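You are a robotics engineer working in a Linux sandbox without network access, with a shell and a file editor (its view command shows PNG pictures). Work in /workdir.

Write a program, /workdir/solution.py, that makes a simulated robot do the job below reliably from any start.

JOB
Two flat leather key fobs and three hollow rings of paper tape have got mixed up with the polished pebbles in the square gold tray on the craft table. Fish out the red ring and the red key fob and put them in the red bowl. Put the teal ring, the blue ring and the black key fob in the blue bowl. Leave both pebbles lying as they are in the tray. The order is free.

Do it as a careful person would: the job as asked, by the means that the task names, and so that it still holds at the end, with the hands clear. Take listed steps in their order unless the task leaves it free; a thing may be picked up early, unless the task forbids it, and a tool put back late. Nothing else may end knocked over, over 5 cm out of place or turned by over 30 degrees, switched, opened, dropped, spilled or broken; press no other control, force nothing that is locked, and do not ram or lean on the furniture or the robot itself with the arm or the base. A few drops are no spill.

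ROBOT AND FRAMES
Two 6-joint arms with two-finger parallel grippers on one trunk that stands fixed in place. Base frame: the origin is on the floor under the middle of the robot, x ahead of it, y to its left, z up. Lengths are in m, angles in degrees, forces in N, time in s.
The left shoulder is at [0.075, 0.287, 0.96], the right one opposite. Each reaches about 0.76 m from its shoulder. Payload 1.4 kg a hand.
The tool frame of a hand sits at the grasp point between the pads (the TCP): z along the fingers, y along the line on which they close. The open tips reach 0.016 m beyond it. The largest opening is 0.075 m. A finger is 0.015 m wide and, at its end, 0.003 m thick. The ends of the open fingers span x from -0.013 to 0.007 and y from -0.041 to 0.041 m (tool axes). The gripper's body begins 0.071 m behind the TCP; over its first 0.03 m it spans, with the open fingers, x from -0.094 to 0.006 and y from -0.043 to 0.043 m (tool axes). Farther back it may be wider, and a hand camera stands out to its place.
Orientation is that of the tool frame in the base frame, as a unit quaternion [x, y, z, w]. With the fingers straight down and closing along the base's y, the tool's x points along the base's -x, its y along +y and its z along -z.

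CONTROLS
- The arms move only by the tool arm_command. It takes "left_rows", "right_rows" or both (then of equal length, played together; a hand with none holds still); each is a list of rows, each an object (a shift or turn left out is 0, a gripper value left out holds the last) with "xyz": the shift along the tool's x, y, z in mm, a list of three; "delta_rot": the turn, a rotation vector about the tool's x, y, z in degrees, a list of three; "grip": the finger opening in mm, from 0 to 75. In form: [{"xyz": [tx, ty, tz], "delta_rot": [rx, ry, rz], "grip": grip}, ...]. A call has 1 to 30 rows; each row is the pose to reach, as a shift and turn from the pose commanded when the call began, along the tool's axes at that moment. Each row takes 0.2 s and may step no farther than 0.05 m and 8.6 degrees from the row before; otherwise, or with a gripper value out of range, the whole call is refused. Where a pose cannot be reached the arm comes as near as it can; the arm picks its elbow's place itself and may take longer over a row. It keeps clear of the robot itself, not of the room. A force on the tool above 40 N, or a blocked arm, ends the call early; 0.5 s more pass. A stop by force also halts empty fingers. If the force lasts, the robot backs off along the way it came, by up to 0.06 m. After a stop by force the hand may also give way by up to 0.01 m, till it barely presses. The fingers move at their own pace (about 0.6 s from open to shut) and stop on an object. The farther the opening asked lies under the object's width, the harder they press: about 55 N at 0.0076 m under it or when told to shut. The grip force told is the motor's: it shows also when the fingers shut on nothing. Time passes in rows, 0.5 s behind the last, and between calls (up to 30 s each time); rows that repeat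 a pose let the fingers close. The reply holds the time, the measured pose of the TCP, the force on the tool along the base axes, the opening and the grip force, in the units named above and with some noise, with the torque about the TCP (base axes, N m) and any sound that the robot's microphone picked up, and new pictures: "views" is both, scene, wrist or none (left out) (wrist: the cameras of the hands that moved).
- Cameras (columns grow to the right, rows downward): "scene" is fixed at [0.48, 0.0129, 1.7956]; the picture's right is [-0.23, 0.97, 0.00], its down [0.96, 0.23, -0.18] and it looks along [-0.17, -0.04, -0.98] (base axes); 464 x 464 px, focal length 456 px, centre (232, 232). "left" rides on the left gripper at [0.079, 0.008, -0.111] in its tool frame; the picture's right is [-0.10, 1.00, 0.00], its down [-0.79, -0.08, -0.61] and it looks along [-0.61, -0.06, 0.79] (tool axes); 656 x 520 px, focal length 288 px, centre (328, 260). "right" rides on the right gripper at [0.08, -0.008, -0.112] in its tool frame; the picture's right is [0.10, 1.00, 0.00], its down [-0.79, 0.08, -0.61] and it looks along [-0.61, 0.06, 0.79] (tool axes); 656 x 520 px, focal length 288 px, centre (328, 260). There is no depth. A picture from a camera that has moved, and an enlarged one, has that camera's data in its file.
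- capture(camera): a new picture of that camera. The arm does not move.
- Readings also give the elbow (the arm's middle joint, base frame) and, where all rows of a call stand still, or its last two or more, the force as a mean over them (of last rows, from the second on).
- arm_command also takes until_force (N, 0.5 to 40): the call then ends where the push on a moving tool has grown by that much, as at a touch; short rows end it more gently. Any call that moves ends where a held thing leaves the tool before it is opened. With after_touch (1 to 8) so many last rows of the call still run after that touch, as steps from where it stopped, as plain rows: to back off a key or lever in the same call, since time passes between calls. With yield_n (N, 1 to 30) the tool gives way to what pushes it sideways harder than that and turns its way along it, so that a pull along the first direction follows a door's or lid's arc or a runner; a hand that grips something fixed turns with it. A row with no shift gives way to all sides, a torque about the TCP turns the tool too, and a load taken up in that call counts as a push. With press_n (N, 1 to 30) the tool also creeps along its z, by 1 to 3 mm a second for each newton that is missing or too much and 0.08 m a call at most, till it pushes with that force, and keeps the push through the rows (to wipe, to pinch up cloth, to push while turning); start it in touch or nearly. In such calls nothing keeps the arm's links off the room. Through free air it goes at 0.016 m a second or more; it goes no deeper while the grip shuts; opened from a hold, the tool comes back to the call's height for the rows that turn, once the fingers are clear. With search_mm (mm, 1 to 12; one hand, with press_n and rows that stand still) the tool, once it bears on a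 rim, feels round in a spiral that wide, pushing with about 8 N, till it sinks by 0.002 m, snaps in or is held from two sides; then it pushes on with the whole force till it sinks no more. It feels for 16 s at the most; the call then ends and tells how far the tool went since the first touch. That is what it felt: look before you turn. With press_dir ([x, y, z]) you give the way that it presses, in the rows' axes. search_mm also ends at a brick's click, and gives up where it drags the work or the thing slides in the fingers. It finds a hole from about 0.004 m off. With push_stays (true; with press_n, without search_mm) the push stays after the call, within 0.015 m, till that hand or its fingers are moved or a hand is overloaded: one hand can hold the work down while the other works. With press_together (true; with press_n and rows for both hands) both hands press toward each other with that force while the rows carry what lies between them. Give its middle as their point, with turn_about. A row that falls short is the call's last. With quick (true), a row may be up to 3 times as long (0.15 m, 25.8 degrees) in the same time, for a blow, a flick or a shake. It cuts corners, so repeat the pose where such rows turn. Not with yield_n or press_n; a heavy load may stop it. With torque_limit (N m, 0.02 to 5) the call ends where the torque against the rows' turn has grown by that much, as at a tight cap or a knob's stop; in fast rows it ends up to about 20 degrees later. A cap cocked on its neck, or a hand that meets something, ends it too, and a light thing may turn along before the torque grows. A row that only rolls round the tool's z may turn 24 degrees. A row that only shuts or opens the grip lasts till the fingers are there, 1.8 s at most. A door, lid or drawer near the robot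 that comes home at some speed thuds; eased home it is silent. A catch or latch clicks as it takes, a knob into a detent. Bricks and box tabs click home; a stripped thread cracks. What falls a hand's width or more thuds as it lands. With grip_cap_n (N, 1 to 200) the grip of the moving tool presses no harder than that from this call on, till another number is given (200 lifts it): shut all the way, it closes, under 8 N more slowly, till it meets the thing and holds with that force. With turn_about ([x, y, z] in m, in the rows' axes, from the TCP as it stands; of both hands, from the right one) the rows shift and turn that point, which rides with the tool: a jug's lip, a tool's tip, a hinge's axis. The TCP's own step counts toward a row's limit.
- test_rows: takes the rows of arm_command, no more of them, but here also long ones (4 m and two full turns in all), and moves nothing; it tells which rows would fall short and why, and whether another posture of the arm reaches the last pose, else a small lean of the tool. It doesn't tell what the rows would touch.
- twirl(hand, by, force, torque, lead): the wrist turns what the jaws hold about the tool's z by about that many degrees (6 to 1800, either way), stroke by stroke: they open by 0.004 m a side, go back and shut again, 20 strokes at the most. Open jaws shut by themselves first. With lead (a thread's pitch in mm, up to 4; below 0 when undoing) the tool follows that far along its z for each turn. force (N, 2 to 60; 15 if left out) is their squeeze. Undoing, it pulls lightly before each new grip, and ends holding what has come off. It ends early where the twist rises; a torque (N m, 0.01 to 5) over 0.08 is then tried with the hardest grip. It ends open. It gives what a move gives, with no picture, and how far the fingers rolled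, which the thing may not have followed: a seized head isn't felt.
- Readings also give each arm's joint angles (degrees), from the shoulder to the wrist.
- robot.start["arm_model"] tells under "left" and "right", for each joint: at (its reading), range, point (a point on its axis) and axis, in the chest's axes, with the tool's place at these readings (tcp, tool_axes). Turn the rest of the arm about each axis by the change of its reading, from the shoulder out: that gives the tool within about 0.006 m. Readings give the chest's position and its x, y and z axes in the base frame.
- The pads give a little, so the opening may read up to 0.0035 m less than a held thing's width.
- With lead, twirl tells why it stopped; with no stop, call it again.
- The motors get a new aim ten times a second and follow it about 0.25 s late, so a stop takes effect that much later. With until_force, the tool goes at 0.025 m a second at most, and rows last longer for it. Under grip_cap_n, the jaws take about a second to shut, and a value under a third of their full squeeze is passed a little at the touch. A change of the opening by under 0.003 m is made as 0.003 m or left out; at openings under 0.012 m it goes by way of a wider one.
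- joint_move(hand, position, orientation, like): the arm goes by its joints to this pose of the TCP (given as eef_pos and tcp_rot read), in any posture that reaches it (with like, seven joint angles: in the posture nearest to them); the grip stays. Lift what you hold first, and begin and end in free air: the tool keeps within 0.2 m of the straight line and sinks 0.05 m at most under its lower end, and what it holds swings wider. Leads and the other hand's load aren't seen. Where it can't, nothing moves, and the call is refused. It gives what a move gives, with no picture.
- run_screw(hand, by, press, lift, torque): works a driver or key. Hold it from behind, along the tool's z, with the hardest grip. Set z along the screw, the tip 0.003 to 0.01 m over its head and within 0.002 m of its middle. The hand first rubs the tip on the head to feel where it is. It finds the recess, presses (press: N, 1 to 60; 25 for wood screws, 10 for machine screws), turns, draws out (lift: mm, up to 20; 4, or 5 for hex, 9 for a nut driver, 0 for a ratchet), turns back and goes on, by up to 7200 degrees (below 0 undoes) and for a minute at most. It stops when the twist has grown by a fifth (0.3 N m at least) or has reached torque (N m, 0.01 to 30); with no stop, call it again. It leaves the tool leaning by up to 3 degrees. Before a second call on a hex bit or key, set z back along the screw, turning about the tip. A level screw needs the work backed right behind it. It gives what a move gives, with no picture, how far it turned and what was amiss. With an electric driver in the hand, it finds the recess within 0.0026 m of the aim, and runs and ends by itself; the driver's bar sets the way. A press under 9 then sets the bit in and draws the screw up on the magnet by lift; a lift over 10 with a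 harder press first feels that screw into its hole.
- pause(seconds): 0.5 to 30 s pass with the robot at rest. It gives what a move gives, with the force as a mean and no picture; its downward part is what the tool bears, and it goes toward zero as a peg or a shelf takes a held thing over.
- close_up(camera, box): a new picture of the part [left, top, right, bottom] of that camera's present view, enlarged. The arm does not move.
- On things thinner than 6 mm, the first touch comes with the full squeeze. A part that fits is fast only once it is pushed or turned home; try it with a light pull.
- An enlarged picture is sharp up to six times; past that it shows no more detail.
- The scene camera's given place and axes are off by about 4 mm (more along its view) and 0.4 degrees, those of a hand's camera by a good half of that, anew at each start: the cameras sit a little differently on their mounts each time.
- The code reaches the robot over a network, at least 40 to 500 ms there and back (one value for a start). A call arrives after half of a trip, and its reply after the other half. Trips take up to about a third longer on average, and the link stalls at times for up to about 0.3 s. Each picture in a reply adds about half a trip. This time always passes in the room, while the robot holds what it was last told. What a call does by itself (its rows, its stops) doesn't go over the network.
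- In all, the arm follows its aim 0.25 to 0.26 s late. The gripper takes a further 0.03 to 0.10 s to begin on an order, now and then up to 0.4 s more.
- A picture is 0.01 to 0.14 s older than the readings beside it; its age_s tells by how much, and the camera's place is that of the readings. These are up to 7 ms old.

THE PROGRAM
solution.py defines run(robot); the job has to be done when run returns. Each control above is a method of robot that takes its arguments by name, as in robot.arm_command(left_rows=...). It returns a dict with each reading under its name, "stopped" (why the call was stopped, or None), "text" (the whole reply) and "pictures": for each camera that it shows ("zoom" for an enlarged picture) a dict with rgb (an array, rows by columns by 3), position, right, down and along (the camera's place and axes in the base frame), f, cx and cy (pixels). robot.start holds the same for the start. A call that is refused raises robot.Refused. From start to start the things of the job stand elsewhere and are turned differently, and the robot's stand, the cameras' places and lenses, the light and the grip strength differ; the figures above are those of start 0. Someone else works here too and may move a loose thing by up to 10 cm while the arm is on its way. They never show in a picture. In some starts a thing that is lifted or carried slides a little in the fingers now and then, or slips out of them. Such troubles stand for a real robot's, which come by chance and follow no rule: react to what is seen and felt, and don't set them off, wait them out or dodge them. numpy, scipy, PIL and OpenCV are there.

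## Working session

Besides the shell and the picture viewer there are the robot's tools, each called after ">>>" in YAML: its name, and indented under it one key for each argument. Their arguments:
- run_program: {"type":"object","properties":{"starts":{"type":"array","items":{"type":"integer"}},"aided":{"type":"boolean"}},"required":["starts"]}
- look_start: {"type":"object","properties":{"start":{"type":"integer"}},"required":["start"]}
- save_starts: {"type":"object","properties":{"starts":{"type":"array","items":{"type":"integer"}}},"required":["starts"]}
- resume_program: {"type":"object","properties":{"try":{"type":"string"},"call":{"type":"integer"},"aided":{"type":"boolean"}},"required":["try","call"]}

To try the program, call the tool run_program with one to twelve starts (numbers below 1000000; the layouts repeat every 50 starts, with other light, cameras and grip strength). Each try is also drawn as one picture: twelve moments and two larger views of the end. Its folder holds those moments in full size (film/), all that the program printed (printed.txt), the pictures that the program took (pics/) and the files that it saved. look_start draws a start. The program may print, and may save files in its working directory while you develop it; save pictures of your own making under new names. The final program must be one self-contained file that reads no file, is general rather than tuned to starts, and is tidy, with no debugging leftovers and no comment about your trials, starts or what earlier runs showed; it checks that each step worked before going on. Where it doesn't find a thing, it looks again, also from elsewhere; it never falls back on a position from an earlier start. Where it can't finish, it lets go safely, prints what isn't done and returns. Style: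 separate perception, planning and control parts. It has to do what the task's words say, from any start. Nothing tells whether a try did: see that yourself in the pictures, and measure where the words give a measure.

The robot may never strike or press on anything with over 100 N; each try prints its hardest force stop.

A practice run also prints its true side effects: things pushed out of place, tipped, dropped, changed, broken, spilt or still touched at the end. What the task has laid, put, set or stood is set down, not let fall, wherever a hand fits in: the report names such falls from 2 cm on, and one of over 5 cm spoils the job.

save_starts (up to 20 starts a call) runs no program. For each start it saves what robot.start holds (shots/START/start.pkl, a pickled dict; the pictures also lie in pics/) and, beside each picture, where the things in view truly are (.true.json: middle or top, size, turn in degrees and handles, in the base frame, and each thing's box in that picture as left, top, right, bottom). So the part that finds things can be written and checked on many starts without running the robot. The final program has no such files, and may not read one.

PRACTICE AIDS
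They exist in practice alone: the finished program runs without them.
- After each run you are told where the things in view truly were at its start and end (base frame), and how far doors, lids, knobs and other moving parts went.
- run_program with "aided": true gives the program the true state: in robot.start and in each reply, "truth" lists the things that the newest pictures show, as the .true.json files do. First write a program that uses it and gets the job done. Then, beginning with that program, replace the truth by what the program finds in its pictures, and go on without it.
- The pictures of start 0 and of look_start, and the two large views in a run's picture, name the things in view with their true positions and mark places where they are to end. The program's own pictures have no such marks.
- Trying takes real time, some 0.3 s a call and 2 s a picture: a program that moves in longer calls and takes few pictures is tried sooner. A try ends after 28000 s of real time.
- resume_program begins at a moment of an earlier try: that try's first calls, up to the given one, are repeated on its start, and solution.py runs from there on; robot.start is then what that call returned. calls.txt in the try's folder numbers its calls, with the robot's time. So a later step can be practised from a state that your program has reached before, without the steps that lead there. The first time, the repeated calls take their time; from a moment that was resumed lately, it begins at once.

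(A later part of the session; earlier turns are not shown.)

```bash
cd /workdir && cat build.sh && cat src/a_head.py && cat src/b_perception.py
```

```text
#!/bin/sh
cd /workdir
cat src/a_head.py src/b_perception.py src/c_planning.py src/d_control.py > core.py
if [ "$1" = final ]; then cp core.py solution.py; else cat core.py src/z_debug.py > solution.py; fi
python3 -c "import core"
"""Sort the tape rings and key fobs out of the gold tray into the red and the blue bowl.

The scene camera surveys the table while the arms are out of its way. Close to a thing, the hand
camera fits the known outlines to its picture, which tells where the hand truly is. Lengths are in
metres, angles in radians unless a name says otherwise.
"""
from dataclasses import dataclass, field, replace

import cv2
import numpy as np
from scipy import ndimage
from scipy.spatial.transform import Rotation

UP = np.array([0.0, 0.0, 1.0])
DEG = np.pi / 180


# ======================================================================================
# Geometry, and the shapes of the things and of the hand
# ======================================================================================

def turn(vector):
    """Rotation matrix (or matrices) of a rotation vector."""
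    return Rotation.from_rotvec(vector).as_matrix()


def turn_between(start, end):
    """Rotation vector, in base axes, that takes one orientation to another."""
    return Rotation.from_matrix(end @ np.swapaxes(start, -1, -2)).as_rotvec()


def unit(vector):
    return vector / np.maximum(np.linalg.norm(vector, axis=-1, keepdims=True), 1e-12)


def heading(angle):
    return np.array([np.cos(angle), np.sin(angle), 0.0])


@dataclass(frozen=True, eq=False)
class Pose:
    p: np.ndarray
    R: np.ndarray

    def __matmul__(self, other):
        return Pose(self.place(other.p), self.R @ other.R)

    def place(self, points):
        return np.asarray(points) @ self.R.T + self.p

    def inverse(self):
        return Pose(-self.p @ self.R, self.R.T)

    def shifted(self, shift):
        return Pose(self.p + shift, self.R)

    def nudged(self, step, pivot=None):
        """Shifted by step[:3] and turned by step[3:] about the pivot, all in base axes."""
        pivot = self.p if pivot is None else pivot
        R = turn(step[3:])
        return Pose(pivot + step[:3] + R @ (self.p - pivot), R @ self.R)

    def step_to(self, other):
        return np.r_[other.p - self.p, turn_between(self.R, other.R)]


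def rounded_box(half_x, half_y, radii):
    """Anticlockwise outline of a rectangle with the given corner radii."""
    arcs = []
    for k, (sign, radius) in enumerate(zip(((1, 1), (-1, 1), (-1, -1), (1, -1)), radii)):
        angles = (k + (np.arange(12) + 0.5) / 12) * np.pi / 2
        centre = np.array(sign) * (np.array([half_x, half_y]) - radius)
        arcs.append(centre + radius * np.c_[np.cos(angles), np.sin(angles)])
    return np.vstack(arcs)


def circle(radius):
    return rounded_box(radius, radius, [radius] * 4)


def at_height(outline, z):
    return np.c_[outline, np.full(len(outline), z)]


@dataclass(frozen=True, eq=False)
class Shape:
    """A convex body between two level outlines, with its origin at half height."""
    name: str
    top: np.ndarray
    foot: np.ndarray
    height: float
    symmetry: float = 0.0  # turn after which it looks the same; 0 for round things
    bore: float = 0.0      # radius of the hole through it or of the floor inside it

    @property
    def corners(self):
        return np.vstack([at_height(self.top, self.height / 2), at_height(self.foot, -self.height / 2)])


FOB_OUTLINE = rounded_box(0.030, 0.020, (0.008, 0.016, 0.016, 0.008))
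FOB = Shape("key fob", FOB_OUTLINE, FOB_OUTLINE, 0.0035, symmetry=2 * np.pi)
RING_RADIUS = 0.0218
RING = Shape("ring", circle(RING_RADIUS), circle(RING_RADIUS), 0.016, bore=0.0148)
BOWL_RADIUS = 0.0595
BOWL = Shape("bowl", circle(BOWL_RADIUS), circle(0.049), 0.0405, bore=0.0465)
TRAY_HALF = 0.135
TRAY = Shape("tray", rounded_box(TRAY_HALF, TRAY_HALF, [0.003] * 4), rounded_box(0.128, 0.128, [0.003] * 4),
             0.045, symmetry=np.pi / 2)
TABLE_Z = 0.80
TRAY_FLOOR_Z = TABLE_Z + 0.004
BOWL_FLOOR_Z = TABLE_Z + 0.004
RIM_Z = TABLE_Z + TRAY.height
PEBBLE_HEIGHT = 0.019
WORK_AREA = np.array([0.48, 0.0])


@dataclass(frozen=True, eq=False)
class Thing:
    shape: Shape
    colour: str
    pose: Pose

    @classmethod
    def lying(cls, shape, colour, xy, floor, yaw=0.0):
        return cls(shape, colour, Pose(np.r_[xy[:2], floor + shape.height / 2], turn(yaw * UP)))

    @property
    def name(self):
        return f"{self.colour} {self.shape.name}"

    @property
    def corners(self):
        return self.pose.place(self.shape.corners)

    def at(self, pose):
        return replace(self, pose=pose)


# A finger in tool axes, level by level from its end: z, least x, greatest x, thickness.
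FINGER_LEVELS = np.array([
    (0.016, -0.005, 0.007, 0.003), (0.006, -0.014, 0.007, 0.0045), (-0.004, -0.023, 0.007, 0.0062),
    (-0.014, -0.032, 0.007, 0.009), (-0.024, -0.042, 0.008, 0.012), (-0.035, -0.055, 0.008, 0.017),
    (-0.045, -0.075, 0.010, 0.024), (-0.056, -0.094, 0.010, 0.031)])
# The end of a finger as the hand's camera sees it; y counts from the pad.
FINGER_SILHOUETTE = np.array([(5.7, 6.2, -4.6), (5.9, 2.45, 15.3), (4.95, 0.1, 15.4), (-4.8, 0.0, 15.0),
                              (-18.7, 0.0, 0.1)]) / 1000
TIP_CORNER = np.array([0.0065, 0.0, 0.016])
CAMERA_CENTRE = np.array([0.085, 0.0, -0.118])
CAMERA_RADIUS = 0.022
FULL_GAP = 0.075


def finger_points(gap, side):
    """Points on the finger at +y (side 1) or -y (side -1), in tool axes."""
    return np.array([(x, side * (gap / 2 + y), z) for z, back, front, thickness in FINGER_LEVELS
                     for x in np.linspace(back, front, 4) for y in (0.0, thickness)])


# ======================================================================================
# Perception
# ======================================================================================

FIXED = np.zeros(6)
SURVEYED = np.array([0.0006, 0.0006, 0, 0, 0, 1 * DEG])
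SLIDING = np.array([0.02, 0.02, 0, 0, 0, 15 * DEG])


@dataclass(frozen=True, eq=False)
class View:
    """A picture with its camera. `clear` is 1 where the hand does not hide the room."""
    rgb: np.ndarray
    pose: Pose
    focal: float
    centre: np.ndarray
    clear: np.ndarray

    @classmethod
    def of(cls, picture):
        axes = Rotation.from_matrix(np.column_stack([picture[k] for k in ("right", "down", "along")]))
        rgb = np.asarray(picture["rgb"], np.float32)
        return cls(rgb, Pose(np.array(picture["position"], float), axes.as_matrix()), picture["f"],
                   np.array([picture["cx"], picture["cy"]]) - 0.5, np.ones(rgb.shape[:2], np.float32))

    def at(self, pose):
        return replace(self, pose=pose)

    def project(self, points):
        local = self.pose.inverse().place(points)
        return self.centre + self.focal * local[..., :2] / np.maximum(local[..., 2:], 0.01)

    def on_plane(self, pixels, z):
        """Where the rays through these pixels meet the level plane at height z."""
        flat = (np.asarray(pixels, float) - self.centre) / self.focal
        rays = np.concatenate([flat, np.ones_like(flat[..., :1])], -1) @ self.pose.R.T
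        return self.pose.p + rays * (z - self.pose.p[2]) / np.minimum(rays[..., 2:], -0.05)

    def scale(self, point):
        """Pixels per metre at that point."""
        return self.focal / max(self.pose.inverse().place(point)[2], 0.02)

    def covered_by(self, points, grow=0):
        """Mask of the convex hull of these points, grown by so many pixels."""
        return hull_mask(self.project(points), self.clear.shape, grow)

    def without(self, *bodies, grow=5):
        clear = self.clear.copy()
        for points in bodies:
            clear[self.covered_by(points, grow)] = 0
        return replace(self, clear=clear)


def hull_mask(pixels, size, grow=0):
    mask = np.zeros(size, np.uint8)
    cv2.fillConvexPoly(mask, cv2.convexHull(np.round(np.clip(pixels, -9000, 9000)).astype(np.int32)), 1)
    return grown(mask, grow)


def grown(mask, pixels):
    width = 2 * int(round(pixels)) + 1
    return cv2.dilate(mask.astype(np.uint8), cv2.getStructuringElement(cv2.MORPH_ELLIPSE, (width, width))) > 0


def colour_mask(view, colour):
    r, g, b = cv2.GaussianBlur(view.rgb, (0, 0), 0.7).transpose(2, 0, 1) + 1
    if colour == "red":
        return (r > 1.9 * g) & (r > 1.9 * b)
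    if colour == "blue":
        return (b > 1.2 * g) & (b > 1.3 * r)
    if colour == "teal":
        return (g > 1.3 * r) & (b > 1.15 * r) & (b < 1.2 * g)
    if colour == "black":
        most, least = np.maximum(np.maximum(r, g), b), np.minimum(np.minimum(r, g), b)
        return (most < 0.55 * np.quantile(r, 0.75)) & (most < 1.5 * least + 8)
    wood = (r > g) & (g > 1.15 * b)
    return (g / r > np.median((g / r)[wood]) + 0.05) & (g > np.median(g[wood])) & (g > 0.95 * b)


def contrast_image(view, colour):
    """A picture in which a thing of this colour is darker than the table and the tray's floor."""
    r, g, b = view.rgb.transpose(2, 0, 1)
    return np.ascontiguousarray(b + r - 2 * g if colour == "gold" else np.minimum(r, g))


def stencil(view, thing):
    """Masks of where the thing's colour should be and where it should not, about its middle pixel."""
    middle, scale = view.project(thing.pose.p), view.scale(thing.pose.p)
    outline = view.project(thing.corners) - middle
    half = np.ceil(np.abs(outline).max(0) + 0.008 * scale).astype(int).clip(4, 400)
    size = (2 * half[1] + 1, 2 * half[0] + 1)
    inside = hull_mask(outline + half, size)
    outside = grown(inside, max(0.007 * scale, 3)) & ~grown(inside, max(0.002 * scale, 1))
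    shape = thing.shape
    if shape.bore:
        top, foot = (hull_mask(view.project(thing.pose.place(at_height(circle(shape.bore), z))) - middle + half, size)
                     for z in (shape.height / 2, -shape.height / 2))
        inside &= ~(top & foot if shape is RING else foot)
        if shape is RING:
            outside |= ~grown(~(top & foot), 0.001 * scale)
    return inside.astype(np.float32), outside.astype(np.float32)


def best_match(view, thing, mask, region):
    """Slide the thing over the region of the picture. Gives (score up to 1, the thing where it fits best)."""
    def total(image, kernel):
        return cv2.filter2D(image, -1, kernel, borderType=cv2.BORDER_CONSTANT)

    inside, outside = stencil(view, thing)
    coloured = mask * view.clear
    seen = total(view.clear, inside)
    score = (total(coloured, inside) / np.maximum(seen, 0.7 * inside.sum())
             - total(coloured, outside) / np.maximum(total(view.clear, outside), 1))
    score[~region] = -1
    row, column = np.unravel_index(score.argmax(), score.shape)
    return float(score[row, column]), thing.at(Pose(view.on_plane((column, row), thing.pose.p[2]), thing.pose.R))


def neighbourhood(view, point, radius):
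    """The part of the picture that lies within a radius of the point, on its level."""
    return view.covered_by(point + at_height(circle(radius), 0.0))


def silhouette(view, thing):
    """Evenly spread points on the thing's outline as seen, in its own frame, and their outward picture normals."""
    corners = thing.shape.corners
    pixels = view.project(thing.corners)
    order = cv2.convexHull(pixels.astype(np.float32), returnPoints=False).ravel()
    starts, ends = order, np.roll(order, -1)
    sides = pixels[ends] - pixels[starts]
    lengths = np.linalg.norm(sides, axis=1)
    bounds = np.r_[0, np.cumsum(lengths)]
    along = (np.arange(64) + 0.5) / 64 * bounds[-1]
    side = np.clip(np.searchsorted(bounds, along) - 1, 0, len(order) - 1)
    share = ((along - bounds[side]) / np.maximum(lengths[side], 1e-9))[:, None]
    points = corners[starts[side]] * (1 - share) + corners[ends[side]] * share
    return points, unit(np.c_[sides[side, 1], -sides[side, 0]])


def find_edges(view, image, pixels, normals, reach):
    """Steepest rise of the image along each normal. Gives (offset in pixels, edge found, spot in sight)."""
    steps = np.arange(-reach - 2, reach + 2.1, 0.5)
    spots = (pixels[:, None] + steps[None, :, None] * normals[:, None]).astype(np.float32)
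    profile, clear = (cv2.remap(source, spots[..., 0], spots[..., 1], cv2.INTER_LINEAR)
                      for source in (image, view.clear))
    slope = ndimage.gaussian_filter1d(profile, 1.5, axis=1, order=1)
    slope[ndimage.minimum_filter1d(clear, 7, axis=1) < 0.99] = 0
    peak = slope[:, 4:-4].argmax(1) + 4
    before, top, after = (slope[np.arange(len(peak)), peak + k] for k in (-1, 0, 1))
    in_sight = clear[:, len(steps) // 2] > 0.99
    found = in_sight & (top > 3) & (top >= before) & (top >= after)
    offset = steps[peak] + 0.25 * np.clip((before - after) / np.minimum(before - 2 * top + after, -1e-6), -2, 2)
    return offset, found, in_sight


def normal_gradient(view, points, normals):
    """How many pixels each point travels along its normal per metre of shift in the room."""
    local = view.pose.inverse().place(points)
    depth = np.maximum(local[:, 2:], 0.01)
    inward = -(normals * local[:, :2]).sum(1, keepdims=True) / depth
    return (view.focal / depth * np.c_[normals, inward]) @ view.pose.R.T


def robust_step(jacobian, misfit, state, tolerance):
    """Change of the state, counted in standard deviations of its prior, that best explains the misfit."""
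    step = np.zeros(len(state))
    for _ in range(6):
        weights = 2 / (1 + ((misfit - jacobian @ step) / tolerance) ** 2)
        weighted = jacobian.T * weights
        step = np.linalg.solve(weighted @ jacobian + np.eye(len(state)), weighted @ misfit - state)
    return step


@dataclass
class Fit:
    view: View
    things: list
    support: list  # for each thing, the share of its outline in sight that lies on an edge
    sight: list    # for each thing, the share of its outline that is in sight


def fit_outlines(view, things, freedoms, camera_freedom=FIXED, pivot=None, reaches=(12, 8, 5, 3, 3)):
    """Move the things and the camera, each within its freedom, till the outlines lie on the picture's edges."""
    pivot = view.pose.p if pivot is None else pivot
    images = [contrast_image(view, thing.colour) for thing in things]
    spread = np.concatenate([camera_freedom, *freedoms, [0.3]])
    state = np.zeros(len(spread))
    fit = Fit(view, things, [], [])
    for reach in reaches:
        blocks, misfits, fit.support, fit.sight = [], [], [], []
        for k, (thing, image) in enumerate(zip(fit.things, images)):
            points, normals = silhouette(fit.view, thing)
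            points = thing.pose.place(points)
            offset, found, in_sight = find_edges(fit.view, image, fit.view.project(points), normals, reach)
            offset -= state[-1] * spread[-1]
            gradient = normal_gradient(fit.view, points, normals)
            block = np.zeros((len(points), len(spread)))
            block[:, :6] = -np.c_[gradient, np.cross(points - pivot, gradient)]
            block[:, 6 * k + 6:6 * k + 12] = np.c_[gradient, np.cross(points - thing.pose.p, gradient)]
            block[:, -1] = 1
            blocks.append(block[found] * spread)
            misfits.append(offset[found])
            fit.support.append((found & (np.abs(offset) < 1.5)).sum() / max(in_sight.sum(), 1))
            fit.sight.append(in_sight.mean())
        state += robust_step(np.vstack(blocks), np.concatenate(misfits), state, max(0.5, reach / 5))
        steps = (state * spread)[:-1].reshape(-1, 6)
        fit.view = view.at(view.pose.nudged(steps[0], pivot))
        fit.things = [thing.at(thing.pose.nudged(step)) for thing, step in zip(things, steps[1:])]
    return fit


def find(view, guess, radius, mask=None):
    """Search for a thing lying level within a radius of the guess. Gives (score, thing)."""
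    mask = colour_mask(view, guess.colour) if mask is None else mask
    region = neighbourhood(view, guess.pose.p, radius)
    yaws = np.arange(0, guess.shape.symmetry + 0.01, 15 * DEG)
    turned = (guess.at(Pose(guess.pose.p, turn(yaw * UP))) for yaw in yaws[yaws < np.pi])
    _, thing = max((best_match(view, option, mask, region) for option in turned), key=lambda match: match[0])
    _, thing = best_match(view, thing, mask, region & neighbourhood(view, thing.pose.p, 0.02))
    reach = max(4, round(0.006 * view.scale(thing.pose.p)))
    flips = (0, np.pi) if thing.shape is FOB else (0,)
    fits = [fit_outlines(view, [thing.at(thing.pose.nudged(np.r_[0, 0, 0, flip * UP]))], [SLIDING],
                         reaches=(reach, reach, 4, 3, 3)) for flip in flips]
    fit = max(fits, key=lambda option: option.support[0])
    thing = fit.things[0]
    score, _ = best_match(view, thing, mask, neighbourhood(view, thing.pose.p, 0.002))
    return min(score, fit.support[0]), thing


def find_pebbles(view, tray, known):
    """Outlines of whatever lies in the tray that is neither golden nor one of the known things."""
    r, g, b = cv2.GaussianBlur(view.rgb, (0, 0), 1.0).transpose(2, 0, 1)
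    scale = view.scale(tray.pose.p)
    floor = view.covered_by(tray.pose.place(at_height(0.94 * TRAY.foot, TRAY_FLOOR_Z - tray.pose.p[2])))
    mask = floor & (g < 0.8 * np.quantile(g[floor], 0.6)) & (b > 0.62 * r)
    for thing in known:
        mask &= ~view.covered_by(thing.corners, 0.002 * scale)
    labels, count = ndimage.label(grown(mask, 0.003 * scale))
    pebbles = []
    for label in range(1, count + 1):
        rows, columns = np.nonzero(mask & (labels == label))
        if len(rows) > 1e-4 * scale ** 2:
            pebbles.append(convex_outline(view.on_plane(np.c_[columns, rows], TRAY_FLOOR_Z + PEBBLE_HEIGHT / 2)))
    return pebbles


def convex_outline(points):
    return cv2.convexHull(np.ascontiguousarray(points[:, :2], np.float32))[:, 0].astype(float)


def calibrate_mount(view, gap):
    """Pose of a hand's camera in the tool frame, from the fingertips in its picture; None if they are unclear."""
    points, tangents = [], []
    for side in (1, -1):
        line = (FINGER_SILHOUETTE + (0, gap / 2, 0)) * (1, side, 1)
        for start, end, count in zip(line, line[1:], (8, 3, 5, 8)):
            points += [start + (end - start) * k / (count + 1) for k in range(1, count + 1)]
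            tangents += [side * unit(start - end)] * count
    points, tangents = np.array(points), np.array(tangents)
    image, spread, state, shifted = contrast_image(view, "black"), 0.004, np.zeros(3), view
    for reach in (14, 10, 6, 3, 3):
        pixels = shifted.project(points)
        along = shifted.project(points + 1e-4 * tangents) - pixels
        normals = unit(np.c_[along[:, 1], -along[:, 0]])
        offset, found, _ = find_edges(shifted, image, pixels, normals, reach)
        jacobian = -spread * normal_gradient(shifted, points, normals)
        state += robust_step(jacobian[found], offset[found], state, max(0.5, reach / 4))
        shifted = view.at(view.pose.shifted(spread * state))
    return shifted.pose if np.mean(found & (np.abs(offset) < 0.8)) > 0.75 else None


def locate_hand(view, tool, things, freedom, radius):
    """The tool's true pose, from surveyed things in its camera's picture. The first thing has to be seen.

    Gives (tool pose, things as fitted, names of those that are not where they should be), or None.
    """
    score, match = best_match(view, things[0], colour_mask(view, things[0].colour),
                              neighbourhood(view, things[0].pose.p, radius))
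    if score < 0.35:
        return None
    shift = things[0].pose.p - match.pose.p
    fit = fit_outlines(view.at(view.pose.shifted(shift)), things, [SURVEYED] * len(things), freedom,
                       tool.p + shift, reaches=(16, 12, 8, 5, 3, 3))
    if fit.support[0] < 0.55:
        return None
    missing = [thing.name for thing, support, sight in zip(things, fit.support, fit.sight)
               if support < 0.3 and sight > 0.7]
    return fit.view.pose @ view.pose.inverse() @ tool, fit, missing


@dataclass
class Scene:
    tray: Thing = None
    bowls: dict = field(default_factory=dict)    # by colour
    items: dict = field(default_factory=dict)    # by name
    pebbles: list = field(default_factory=list)  # outlines


class Surveyor:
    """Finds the tray, the bowls and the things with the scene camera."""

    def __init__(self, robot):
        self.robot = robot
        self.overview = None

    def close_up(self, point, half_width):
        size = np.array(self.overview.clear.shape[::-1])
        half = min(half_width * self.overview.scale(point), size.min() / 2)
        middle = np.clip(self.overview.project(point), half, size - half)
        box = [int(edge) for edge in np.r_[middle - half, middle + half]]
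        return View.of(self.robot.close_up(camera="scene", box=box)["pictures"]["zoom"])

    def survey(self, wanted):
        self.overview = View.of(self.robot.capture(camera="scene")["pictures"]["scene"])
        scene = Scene()
        for colour in ("red", "blue"):
            score, bowl = find(self.overview, Thing.lying(BOWL, colour, WORK_AREA, TABLE_Z), 0.55)
            print(f"  {bowl.name} {score:.2f} {bowl.pose.p.round(4)}")
            if score > 0.4:
                scene.bowls[colour] = bowl
        _, tray = find(self.overview, Thing.lying(TRAY, "gold", WORK_AREA, TABLE_Z), 0.3)
        view = self.close_up(tray.pose.p, 0.19)
        fit = fit_outlines(view, [tray], [SLIDING], reaches=(8, 5, 3, 3))
        scene.tray = tray = fit.things[0]
        print(f"  tray {fit.support[0]:.2f} {tray.pose.p.round(4)} {turn_between(np.eye(3), tray.pose.R)[2] / DEG:.1f}")
        for shape, colour in wanted:
            score, item = find(view, Thing.lying(shape, colour, tray.pose.p, TRAY_FLOOR_Z), 0.15)
            print(f"  {item.name} {score:.2f} {item.pose.p.round(4)}")
            if score > 0.6:
                scene.items[item.name] = item
        scene.pebbles = find_pebbles(view, tray, scene.items.values())
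        print("  pebbles", [p.mean(0).round(3) for p in scene.pebbles])
        return scene
```

```bash
cd /workdir && cat src/c_planning.py && cat src/d_control.py && cat src/z_debug.py
```

```text
# ======================================================================================
# Planning
# ======================================================================================

CARRY_Z = RIM_Z + 0.014   # lowest point of the hand and its load above the rims
LOOK_Z = RIM_Z + 0.025    # fingertips for the first look at a thing
SPARE_GAP = 0.018         # how much wider than a thing the fingers come down
RING_SEAT = 0.0238        # two rings lie this far to each side of a bowl's middle


class Kinematics:
    """Joint model of one arm, for many poses at a time."""

    def __init__(self, start, side):
        model = start["arm_model"][side]
        chest = Pose(np.array(start["chest position"]), np.array(start["chest axes"]).T)
        self.joints = [k for k, axis in enumerate(model["axis"]) if any(axis)]
        self.home = np.radians(model["at"])[self.joints]
        self.limits = np.radians(model["range"])[self.joints]
        self.points = chest.place(np.array(model["point"])[self.joints])
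        self.axes = unit(np.array(model["axis"])[self.joints] @ chest.R.T)
        self.tool = chest @ Pose(np.array(model["tcp"]), Rotation.from_matrix(np.array(model["tool_axes"]).T).as_matrix())

    def azimuth(self, point):
        """Direction in which the point lies from the arm's first joint."""
        offset = point - self.points[0]
        return np.arctan2(offset[..., 1], offset[..., 0])

    def forward(self, angles):
        """Tool positions, orientations and Jacobians for rows of joint angles."""
        R, shift = np.tile(np.eye(3), (len(angles), 1, 1)), np.zeros((len(angles), 3))
        axes, points = [], []
        for axis, point, change in zip(self.axes, self.points, (angles - self.home).T):
            axes.append(R @ axis)
            points.append(R @ point + shift)
            R = R @ turn(np.outer(change, axis))
            shift = points[-1] - R @ point
        position, axes, points = R @ self.tool.p + shift, np.stack(axes, 2), np.stack(points, 2)
        linear = np.cross(axes, position[:, :, None] - points, axis=1)
        return position, R @ self.tool.R, np.concatenate([linear, axes], 1)

    def inverse(self, poses):
        """Elbow-up joint angles for the poses, and how far each stays from the ends of its joints (< 0: out of reach)."""
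        position, R = np.array([pose.p for pose in poses]), np.array([pose.R for pose in poses])
        angles = np.tile(np.radians([0.0, 45, 70, 60, 90, 0]), (len(poses), 1))
        angles[:, 0] = self.azimuth(position) * self.axes[0, 2]
        roll = self.forward(angles)[1].transpose(0, 2, 1) @ R
        angles[:, 5] = (np.arctan2(roll[:, 1, 0] - roll[:, 0, 1], roll[:, 0, 0] + roll[:, 1, 1])
                        * np.sign(self.axes[5] @ self.tool.R[:, 2]))
        weights = np.array([1, 1, 1, 0.2, 0.2, 0.2])
        for _ in range(20):
            reached, reached_R, jacobian = self.forward(angles)
            miss = np.c_[position - reached, turn_between(reached_R, R)] * weights
            jacobian = jacobian * weights[:, None]
            across = jacobian.transpose(0, 2, 1)
            change = np.linalg.solve(across @ jacobian + 1e-4 * np.eye(6), across @ miss[:, :, None])
            angles += np.clip(change[:, :, 0], -0.4, 0.4)
            angles[:, 2] = np.maximum(angles[:, 2], 20 * DEG)
        room = np.minimum(angles - self.limits[:, 0], self.limits[:, 1] - angles).min(1)
        room = np.minimum(room, (angles[:, 2] - 24 * DEG) / 3)
        return angles, np.where(np.linalg.norm(miss, axis=1) < 1e-3, room, -1.0)

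    def swing(self, start, end, count=40):
        """Poses from start to end along a straight line in joint space, with the height changing evenly."""
        (first, last), _ = self.inverse([start, end])
        shares = np.linspace(0, 1, count + 1)[1:-1]
        positions, orientations, _ = self.forward(first + shares[:, None] * (last - first))
        positions[:, 2] = start.p[2] + shares * (end.p[2] - start.p[2])
        return [Pose(p, R) for p, R in zip(positions, orientations)] + [end]


def tool_axes(closing, lean):
    """Fingers down and closing along the given line, their tips swung forward about that line by the lean."""
    down = unit(closing * closing[2] - UP)
    return np.column_stack([np.cross(closing, down), closing, down]) @ turn([0, -lean, 0])


def lean_of(pose):
    return np.arctan2(-pose.R[2, 0], -pose.R[2, 2])


def tip_height(tool, gap):
    """Height of the lowest point of the fingers."""
    return min(tool.place(finger_points(gap, side)[:8])[:, 2].min() for side in (1, -1))


def raised(tool, gap, height, load=None):
    """The tool pose moved up or down so that the lowest point of fingers and load is at this height."""
    lowest = tip_height(tool, gap)
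    if load is not None:
        lowest = min(lowest, tool.place(load.corners)[:, 2].min())
    return tool.shifted((height - lowest) * UP)


def obstacles(scene, ignore=()):
    """Upright convex bodies that the hand has to avoid: (outline, height of the top)."""
    bodies = [(outline, TRAY_FLOOR_Z + PEBBLE_HEIGHT) for outline in scene.pebbles]
    wall = np.array([(TRAY_HALF - 0.009, -TRAY_HALF, 0), (TRAY_HALF, -TRAY_HALF, 0), (TRAY_HALF, TRAY_HALF, 0),
                     (TRAY_HALF - 0.009, TRAY_HALF, 0)])
    bodies += [(convex_outline(scene.tray.pose.place(wall @ turn(k * np.pi / 2 * UP))), RIM_Z) for k in range(4)]
    for thing in [*scene.bowls.values(), *scene.items.values()]:
        if thing.name not in ignore:
            bodies.append((convex_outline(thing.corners[::3]), thing.corners[:, 2].max()))
    return bodies


def distance(points, bodies):
    """Distance of each point from the nearest body; negative inside."""
    nearest = np.full(len(points), np.inf)
    for outline, top in bodies:
        sides = np.roll(outline, -1, 0) - outline
        normals = unit(np.c_[sides[:, 1], -sides[:, 0]])
        beside = (points[:, :2] @ normals.T - (outline * normals).sum(1)).max(1)
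        above = points[:, 2] - top
        nearest = np.minimum(nearest, np.where((beside > 0) & (above > 0), np.hypot(beside, above),
                                               np.maximum(beside, above)))
    return nearest


def clearance(tool, gap, bodies, bowl=None):
    """Least room between the hand and the bodies, and the wall of the bowl that it reaches into."""
    fingers = tool.place(np.vstack([finger_points(gap, 1), finger_points(gap, -1)]))
    camera = tool.place(CAMERA_CENTRE[None])
    room = min(distance(fingers, bodies).min(), distance(camera, bodies)[0] - CAMERA_RADIUS - 0.004,
               camera[0, 2] - CAMERA_RADIUS - RIM_Z + 0.01)
    if bowl is not None:
        rim = TABLE_Z + BOWL.height
        wall = np.interp(fingers[:, 2], (BOWL_FLOOR_Z, rim), (BOWL.bore, BOWL_RADIUS - 0.003))
        inward = wall - np.linalg.norm(fingers[:, :2] - bowl.pose.p[:2], axis=1)
        above = np.maximum(fingers[:, 2] - rim, 0)
        room = min(room, np.where(above > 0, np.hypot(np.maximum(inward, 0), above), inward).min())
    return room


def crowding(room):
    """Cost of having so little room."""
    return (max(0.0, 0.010 - room) / 0.003) ** 2


@dataclass
class Grasp:
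    tool: Pose
    width: float
    gap: float
    cost: float


def grasp_pose(item, closing, lean, floor):
    """Tool pose with the fingertips astride the item's middle: on the floor for a fob, just off it for a ring."""
    R = tool_axes(closing, lean)
    forward = unit(np.cross(closing, UP))
    corner = np.r_[item.pose.p[:2], floor + (0.0035 if item.shape is RING else 0.0)] - 0.005 * forward
    return Pose(corner - R @ TIP_CORNER, R)


def grasp_options(item, floor, bodies):
    if item.shape is RING:
        lines = [(heading(yaw), 2 * RING_RADIUS, 0.0) for yaw in np.arange(0, 360, 10) * DEG]
        best_lean = 15 * DEG
    else:
        lines = [(sign * item.pose.R[:, axis], width, cost)
                 for axis, width, cost in ((1, 0.040, 0.0), (0, 0.060, 3.0)) for sign in (1, -1)]
        best_lean = 5 * DEG
    for closing, width, line_cost in lines:
        for lean in np.arange(0, 43, 3) * DEG:
            tool = grasp_pose(item, closing, lean, floor)
            for spare in (SPARE_GAP, 0.6 * SPARE_GAP):
                gap = min(width + spare, FULL_GAP)
                room = clearance(tool, gap, bodies)
                if room > 0:
                    cost = line_cost + crowding(room) + abs(lean - best_lean) / (10 * DEG) + 1.5 * (spare < SPARE_GAP)
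                    yield Grasp(tool, width, gap, cost)


def strain(arm, low, high):
    """Cost of each pair of poses for the arm's joints; infinite where one is out of reach."""
    angles, room = arm.kinematics.inverse([arm.as_read(pose) for pose in low + high])
    room = np.minimum(room[:len(low)], room[len(low):])
    cost = (np.maximum(0, 6 * DEG - room) / (3 * DEG)) ** 2 + (angles[:len(low), 5] / (90 * DEG)) ** 2
    return np.where(room > 1 * DEG, cost, np.inf)


def plan_release(arm, load, gap, bowl, seats, bodies):
    """Tool pose that sets the load (a thing in the tool frame) level on one of the seats: (cost, pose) or None."""
    up_in_tool = load.pose.R[:, 2]
    level_lean = np.arctan2(-up_in_tool[0] * np.sign(-up_in_tool[2]), abs(up_in_tool[2]))
    options = []
    for seat, seat_cost in seats:
        for yaw in np.arange(0, 360, 10) * DEG:
            for extra in np.array([0, 6, -6, 12, 20]) * DEG:
                R = tool_axes(heading(yaw), level_lean + extra)
                tool = raised(Pose(seat - R @ load.pose.p, R), gap, seat[2], load)
                options.append((seat_cost + (extra / (4 * DEG)) ** 2, tool))
    tools = [tool for _, tool in options]
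    costs = np.array([cost for cost, _ in options]) + strain(arm, tools, [raised(t, gap, CARRY_Z, load) for t in tools])
    best = None
    for k in np.argsort(costs):
        if not costs[k] < (best[0] if best else np.inf):
            break
        room = clearance(tools[k], gap, bodies, bowl)
        if room > -0.002 and (best is None or costs[k] + crowding(room) < best[0]):
            best = (costs[k] + crowding(room), tools[k])
    return best


def plan_grasp(arm, item, floor, bodies, can_deliver, extra_cost):
    """The cheapest grasp that is in reach and free, and with which the item can be set down."""
    options = list(grasp_options(item, floor, bodies))
    if not options:
        return None
    costs = strain(arm, [o.tool for o in options], [raised(o.tool, o.gap, LOOK_Z) for o in options])
    costs += [option.cost + extra_cost(option) for option in options]
    tried = set()
    for k in np.argsort(costs):
        lean = round(lean_of(options[k].tool) / DEG)
        if np.isfinite(costs[k]) and lean not in tried:
            tried.add(lean)
            if can_deliver(options[k]):
                return options[k]
    return None


# ======================================================================================
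# Control
# ======================================================================================

GRIP_FORCE = 8.0
UNCALIBRATED = np.array([0.02] * 3 + [4 * DEG] * 3)
CALIBRATED = np.array([0.02] * 3 + [1.2 * DEG] * 3)


class Setback(Exception):
    """A step did not work; the table has to be surveyed again."""


class Arm:
    """One arm. Poses are true ones in the surveyed room, unless they are called read or commanded."""

    def __init__(self, robot, side):
        self.robot, self.side = robot, side
        self.kinematics = Kinematics(robot.start, side)
        self.reply = robot.start
        self.commanded = self.read
        self.lead = np.zeros(6)          # how far the command has to lie beyond the pose that is wanted
        self.offset = np.zeros(3)        # true less read position
        self.skew = np.zeros(3)          # true less read orientation; it swings round with the arm
        self.freedom = UNCALIBRATED
        self.mount = None

    # ---- readings

    @property
    def read(self):
        return Pose(np.array(self.reply[f"{self.side}_eef_pos"]),
                    Rotation.from_quat(self.reply[f"{self.side}_tcp_rot"]).as_matrix())

    @property
    def gap(self):
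        return self.reply[f"{self.side}_finger_gap"]

    @property
    def pose(self):
        read = self.read
        return read.nudged(self.error_at(read.p))

    def error_at(self, point):
        return np.r_[self.offset, turn(self.kinematics.azimuth(point) * UP) @ self.skew]

    def as_read(self, pose):
        return pose.nudged(-self.error_at(pose.p))

    def correct(self, true_pose):
        error = self.read.step_to(true_pose)
        self.offset = error[:3]
        self.skew = error[3:] @ turn(self.kinematics.azimuth(true_pose.p) * UP)
        self.freedom = CALIBRATED
        print(f"    error {(error[:3] * 1e3).round(1)} {(error[3:] / DEG).round(2)}")

    def look(self):
        """A picture of the hand's camera at rest, placed in the room, with the hand masked out."""
        self.call([self.commanded], views="wrist")
        view = View.of(self.reply["pictures"][self.side])
        view = view.at(self.read.inverse() @ view.pose)
        if self.mount is None and self.gap > 0.045:
            self.mount = calibrate_mount(view, self.gap)
            print("    mount", None if self.mount is None else ((self.mount.p - view.pose.p) * 1e3).round(1))
        view = view.at(self.mount or view.pose)
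        palm = np.vstack([finger_points(FULL_GAP, side)[-8:] for side in (1, -1)])
        view = view.without(finger_points(self.gap, 1), finger_points(self.gap, -1), np.vstack([palm, palm - 0.04 * UP]))
        return view.at(self.pose @ view.pose)

    # ---- moving

    def call(self, poses, gap=None, views="none", **options):
        back = self.commanded.inverse()
        rows = []
        for pose in poses:
            relative = back @ pose
            rows.append({"xyz": (1000 * relative.p).tolist(),
                         "delta_rot": Rotation.from_matrix(relative.R).as_rotvec(degrees=True).tolist()})
            if gap is not None:
                rows[-1]["grip"] = 1000 * float(np.clip(gap, 0, FULL_GAP))
        self.reply = self.robot.arm_command(**{f"{self.side}_rows": rows}, views=views, **options)
        self.commanded = poses[-1]
        if self.reply["stopped"] or f"{self.side} hand out of reach" in self.reply["text"]:
            self.commanded, self.lead = self.read, np.zeros(6)
            print("    stop:", self.reply["stopped"] or "out of reach")
        if self.reply["stopped"]:
            raise Setback(self.reply["stopped"])

    def follow(self, path, pace, gap=None):
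        """Command poses along the path, in rows of at most `pace` metres and 7 degrees."""
        path = [self.commanded, *path]
        steps = [a.step_to(b) for a, b in zip(path, path[1:])]
        marks = np.cumsum([0] + [max(np.linalg.norm(s[:3]) / pace, np.linalg.norm(s[3:]) / (7 * DEG), 1e-6) for s in steps])
        poses = []
        for mark in np.linspace(0, marks[-1], int(np.ceil(marks[-1])) + 1)[1:]:
            k = min(np.searchsorted(marks, mark) - 1, len(steps) - 1)
            poses.append(path[k].nudged(steps[k] * (mark - marks[k]) / (marks[k + 1] - marks[k])))
        poses.append(poses[-1])
        for first in range(0, len(poses), 30):
            self.call(poses[first:first + 30], gap)

    def glide(self, pose, pace=0.015, gap=None):
        self.follow([self.as_read(pose).nudged(self.lead)], pace, gap)

    def swing(self, pose, pace=0.03, gap=None):
        self.follow(self.kinematics.swing(self.commanded, self.as_read(pose).nudged(self.lead)), pace, gap)

    def learn_lead(self, pose):
        """Take up the friction and sag that keep the tool off the pose. Gives the miss."""
        miss = self.pose.step_to(pose)
        limit = np.array([0.025] * 3 + [4 * DEG] * 3)
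        self.lead = np.clip(self.lead + miss, -limit, limit)
        return miss

    def settle(self, pose, tolerance, tries=4):
        """Correct the command until the tool stands at the pose."""
        for _ in range(tries):
            miss = self.pose.step_to(pose)
            print(f"      miss {(miss[:3] * 1e3).round(1)} {(miss[3:] / DEG).round(2)} lead {(self.lead[:3] * 1e3).round(1)}")
            if np.linalg.norm(miss[:3]) < tolerance and np.linalg.norm(miss[3:]) < tolerance * 6:
                return
            self.learn_lead(pose)
            self.glide(pose)

    def grip(self, gap):
        self.call([self.commanded], gap, grip_cap_n=GRIP_FORCE)
        self.call([self.commanded] * 2, gap)

    def holds(self, width):
        return abs(self.gap - width) < 0.006 and self.reply[f"{self.side}_gripper_force"] > 0.3 * GRIP_FORCE

    def rise(self, height, load=None):
        """Straight up till fingers and load are at this height."""
        goal = raised(self.pose, self.gap, height, load)
        if goal.p[2] > self.pose.p[2]:
            self.glide(goal)
            self.settle(goal, 0.004, tries=2)

    def park(self):
        """Up and out to the side, clear of the table and of the scene camera's view of it."""
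        self.rise(LOOK_Z)
        outward = np.sign(self.kinematics.points[0, 1]) * 50 * DEG
        place = np.r_[(self.kinematics.points[0] + 0.26 * heading(outward))[:2], 0.99]
        self.lead = np.zeros(6)
        if np.linalg.norm(self.pose.p - place) > 0.03:
            self.swing(Pose(place, tool_axes(heading(outward + np.pi / 2), 5 * DEG)), pace=0.04)

    def touch_down(self, pose, depth):
        """Lower the tool till it rests lightly at about this pose, going at most `depth` below it."""
        for below in np.arange(0.002, depth + 0.001, 0.002):
            self.glide(pose.shifted(-below * UP), pace=0.004)
            above = self.pose.p[2] - pose.p[2]
            print(f"      down {below * 1e3:.0f}: {(self.pose.step_to(pose)[:3] * 1e3).round(1)} {(self.pose.step_to(pose)[3:] / DEG).round(2)} F {self.reply[self.side + '_force']}")
            if above + below > 0.003 and below > 0.003:
                break
        return above


TARGETS = ((FOB, "red", "red"), (RING, "red", "red"), (FOB, "black", "blue"), (RING, "teal", "blue"),
           (RING, "blue", "blue"))


class Job:
    def __init__(self, robot):
        self.arms = {side: Arm(robot, side) for side in ("left", "right")}
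        self.surveyor = Surveyor(robot)
        self.scene = None
        self.placed = {}

    def survey(self):
        for arm in self.arms.values():
            arm.park()
        self.scene = self.surveyor.survey([(shape, colour) for shape, colour, _ in TARGETS])

    def seats(self, arm, item, bowl):
        floor = BOWL_FLOOR_Z + (FOB.height if item.shape is RING else 0)
        middle = np.r_[bowl.pose.p[:2], floor]
        if item.shape is FOB or bowl.colour == "red":
            return [(middle, 0.0)]
        if "teal ring" in self.placed:
            return [(middle - RING_SEAT * unit(self.placed["teal ring"] * (1, 1, 0)), 0.0)]
        return [(middle + RING_SEAT * heading(arm.kinematics.azimuth(middle)), 0.0)]

    def plan(self, arm, item, bowl, near=None):
        def can_deliver(grasp):
            load = item.at(grasp.tool.inverse() @ item.pose)
            plan = plan_release(arm, load, grasp.width + 0.01, bowl, self.seats(arm, item, bowl),
                                obstacles(self.scene, (item.name, bowl.name)))
            return plan is not None and plan[0] < 8

        def extra_cost(grasp):
            return 0.0 if near is None else np.linalg.norm(turn_between(near.R, grasp.tool.R)) / (20 * DEG)

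        grasp = plan_grasp(arm, item, TRAY_FLOOR_Z, obstacles(self.scene, (item.name,)), can_deliver, extra_cost)
        if grasp is None:
            raise Setback(f"no way to take the {item.name}")
        print(f"    grasp lean {lean_of(grasp.tool) / DEG:.0f} closing {grasp.tool.R[:, 1].round(2)} gap {grasp.gap:.3f} cost {grasp.cost:.1f}")
        return grasp

    def sight(self, arm, item, radius):
        others = [thing for thing in self.scene.items.values() if thing.name != item.name]
        result = locate_hand(arm.look(), arm.pose, [item, *others], arm.freedom, radius)
        if result is None:
            raise Setback(f"the {item.name} is not where it was")
        pose, fit, missing = result
        print("    support", np.round(fit.support, 2), "sight", np.round(fit.sight, 2))
        if missing:
            raise Setback(f"moved: {missing}")
        arm.correct(pose)

    def pick(self, arm, item, bowl):
        grasp = self.plan(arm, item, bowl)
        arm.swing(raised(grasp.tool, grasp.gap, LOOK_Z), gap=grasp.gap)
        self.sight(arm, item, 0.04)
        grasp = self.plan(arm, item, bowl, near=grasp.tool)
        for height, tolerance in ((RIM_Z + 0.012, 0.004), (TRAY_FLOOR_Z + 0.026, 0.003)):
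            stage = raised(grasp.tool, grasp.gap, height)
            arm.glide(stage, gap=grasp.gap)
            arm.settle(stage, tolerance)
        self.sight(arm, item, 0.015)
        stage = grasp.tool.shifted(0.007 * UP)
        arm.glide(stage, pace=0.008)
        arm.settle(stage, 0.002)
        if item.shape is FOB:
            arm.touch_down(grasp.tool, 0.008)
        else:
            arm.glide(grasp.tool, pace=0.004)
            print("      at", (arm.pose.step_to(grasp.tool)[:3] * 1e3).round(1))
        arm.grip(0.0)
        print("    gap", arm.gap, arm.reply[arm.side + "_gripper_force"], (arm.pose.step_to(grasp.tool)[:3] * 1e3).round(1))
        if not arm.holds(grasp.width):
            arm.grip(grasp.gap)
            raise Setback(f"missed the {item.name}")
        load = item.at(arm.pose.inverse() @ item.pose)
        arm.rise(CARRY_Z, load)
        print("    gap", arm.gap, arm.reply[arm.side + "_gripper_force"])
        if not arm.holds(grasp.width):
            raise Setback(f"lost the {item.name}")
        return load

    def place(self, arm, load, bowl):
        width = arm.gap
        gap = width + 0.012
        cost, tool = plan_release(arm, load, gap, bowl, self.seats(arm, load, bowl),
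                                  obstacles(self.scene, (load.name, bowl.name)))
        print(f"    release cost {cost:.1f} lean {lean_of(tool) / DEG:.0f} closing {tool.R[:, 1].round(2)}")
        over = raised(tool, gap, CARRY_Z, load)
        arm.swing(over, pace=0.025)
        print("      at", (arm.pose.step_to(over)[:3] * 1e3).round(1))
        view = arm.look()
        view = view.without(arm.pose.place(load.corners), grow=8)
        result = locate_hand(view, arm.pose, [bowl], CALIBRATED, 0.04)
        if result is None:
            raise Setback("bowl not seen")
        print("    bowl support", np.round(result[1].support, 2), np.round(result[1].sight, 2))
        arm.correct(result[0])
        for height, tolerance in ((RIM_Z + 0.004, 0.004), (BOWL_FLOOR_Z + 0.026, 0.002)):
            stage = raised(tool, gap, height, load)
            arm.glide(stage)
            arm.settle(stage, tolerance)
        arm.glide(tool.shifted(0.004 * UP), pace=0.008)
        arm.touch_down(tool, 0.004)
        self.placed[load.name] = (arm.pose @ load.pose).p - bowl.pose.p
        print("    released at", self.placed[load.name].round(4))
        arm.grip(gap)
        arm.rise(LOOK_Z)
        arm.look()

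    def run(self):
        for shape, colour, bowl_colour in TARGETS:
            name = f"{colour} {shape.name}"
            for _ in range(3):
                self.survey()
                if name not in self.scene.items:
                    print("not found:", name)
                    break
                item, bowl = self.scene.items[name], self.scene.bowls[bowl_colour]
                arm = self.arms["left" if bowl.pose.p[1] > 0 else "right"]
                print(name, arm.side)
                try:
                    self.place(arm, self.pick(arm, item, bowl), bowl)
                    break
                except Setback as setback:
                    print("SETBACK", setback)
        self.survey()
        for bowl in self.scene.bowls.values():
            self.surveyor.close_up(bowl.pose.p, 0.08)


def run(robot):
    Job(robot).run()


_run = run
def run(robot):
    import pickle, traceback
    np.set_printoptions(suppress=True, linewidth=200)
    log = [("start", {}, robot.start)]
    class Tap:
        start = robot.start
        Refused = robot.Refused
        def __getattr__(self, name):
            def call(**kw):
                r = getattr(robot, name)(**kw); log.append((name, kw, r))
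                if r.get("pictures"): print("      [log", len(log) - 1, list(r["pictures"]), "]")
                return r
            return call
    try:
        _run(Tap())
    except Exception:
        print(traceback.format_exc()); print("CRASH")
    pickle.dump(log, open("log.pkl", "wb"))
```

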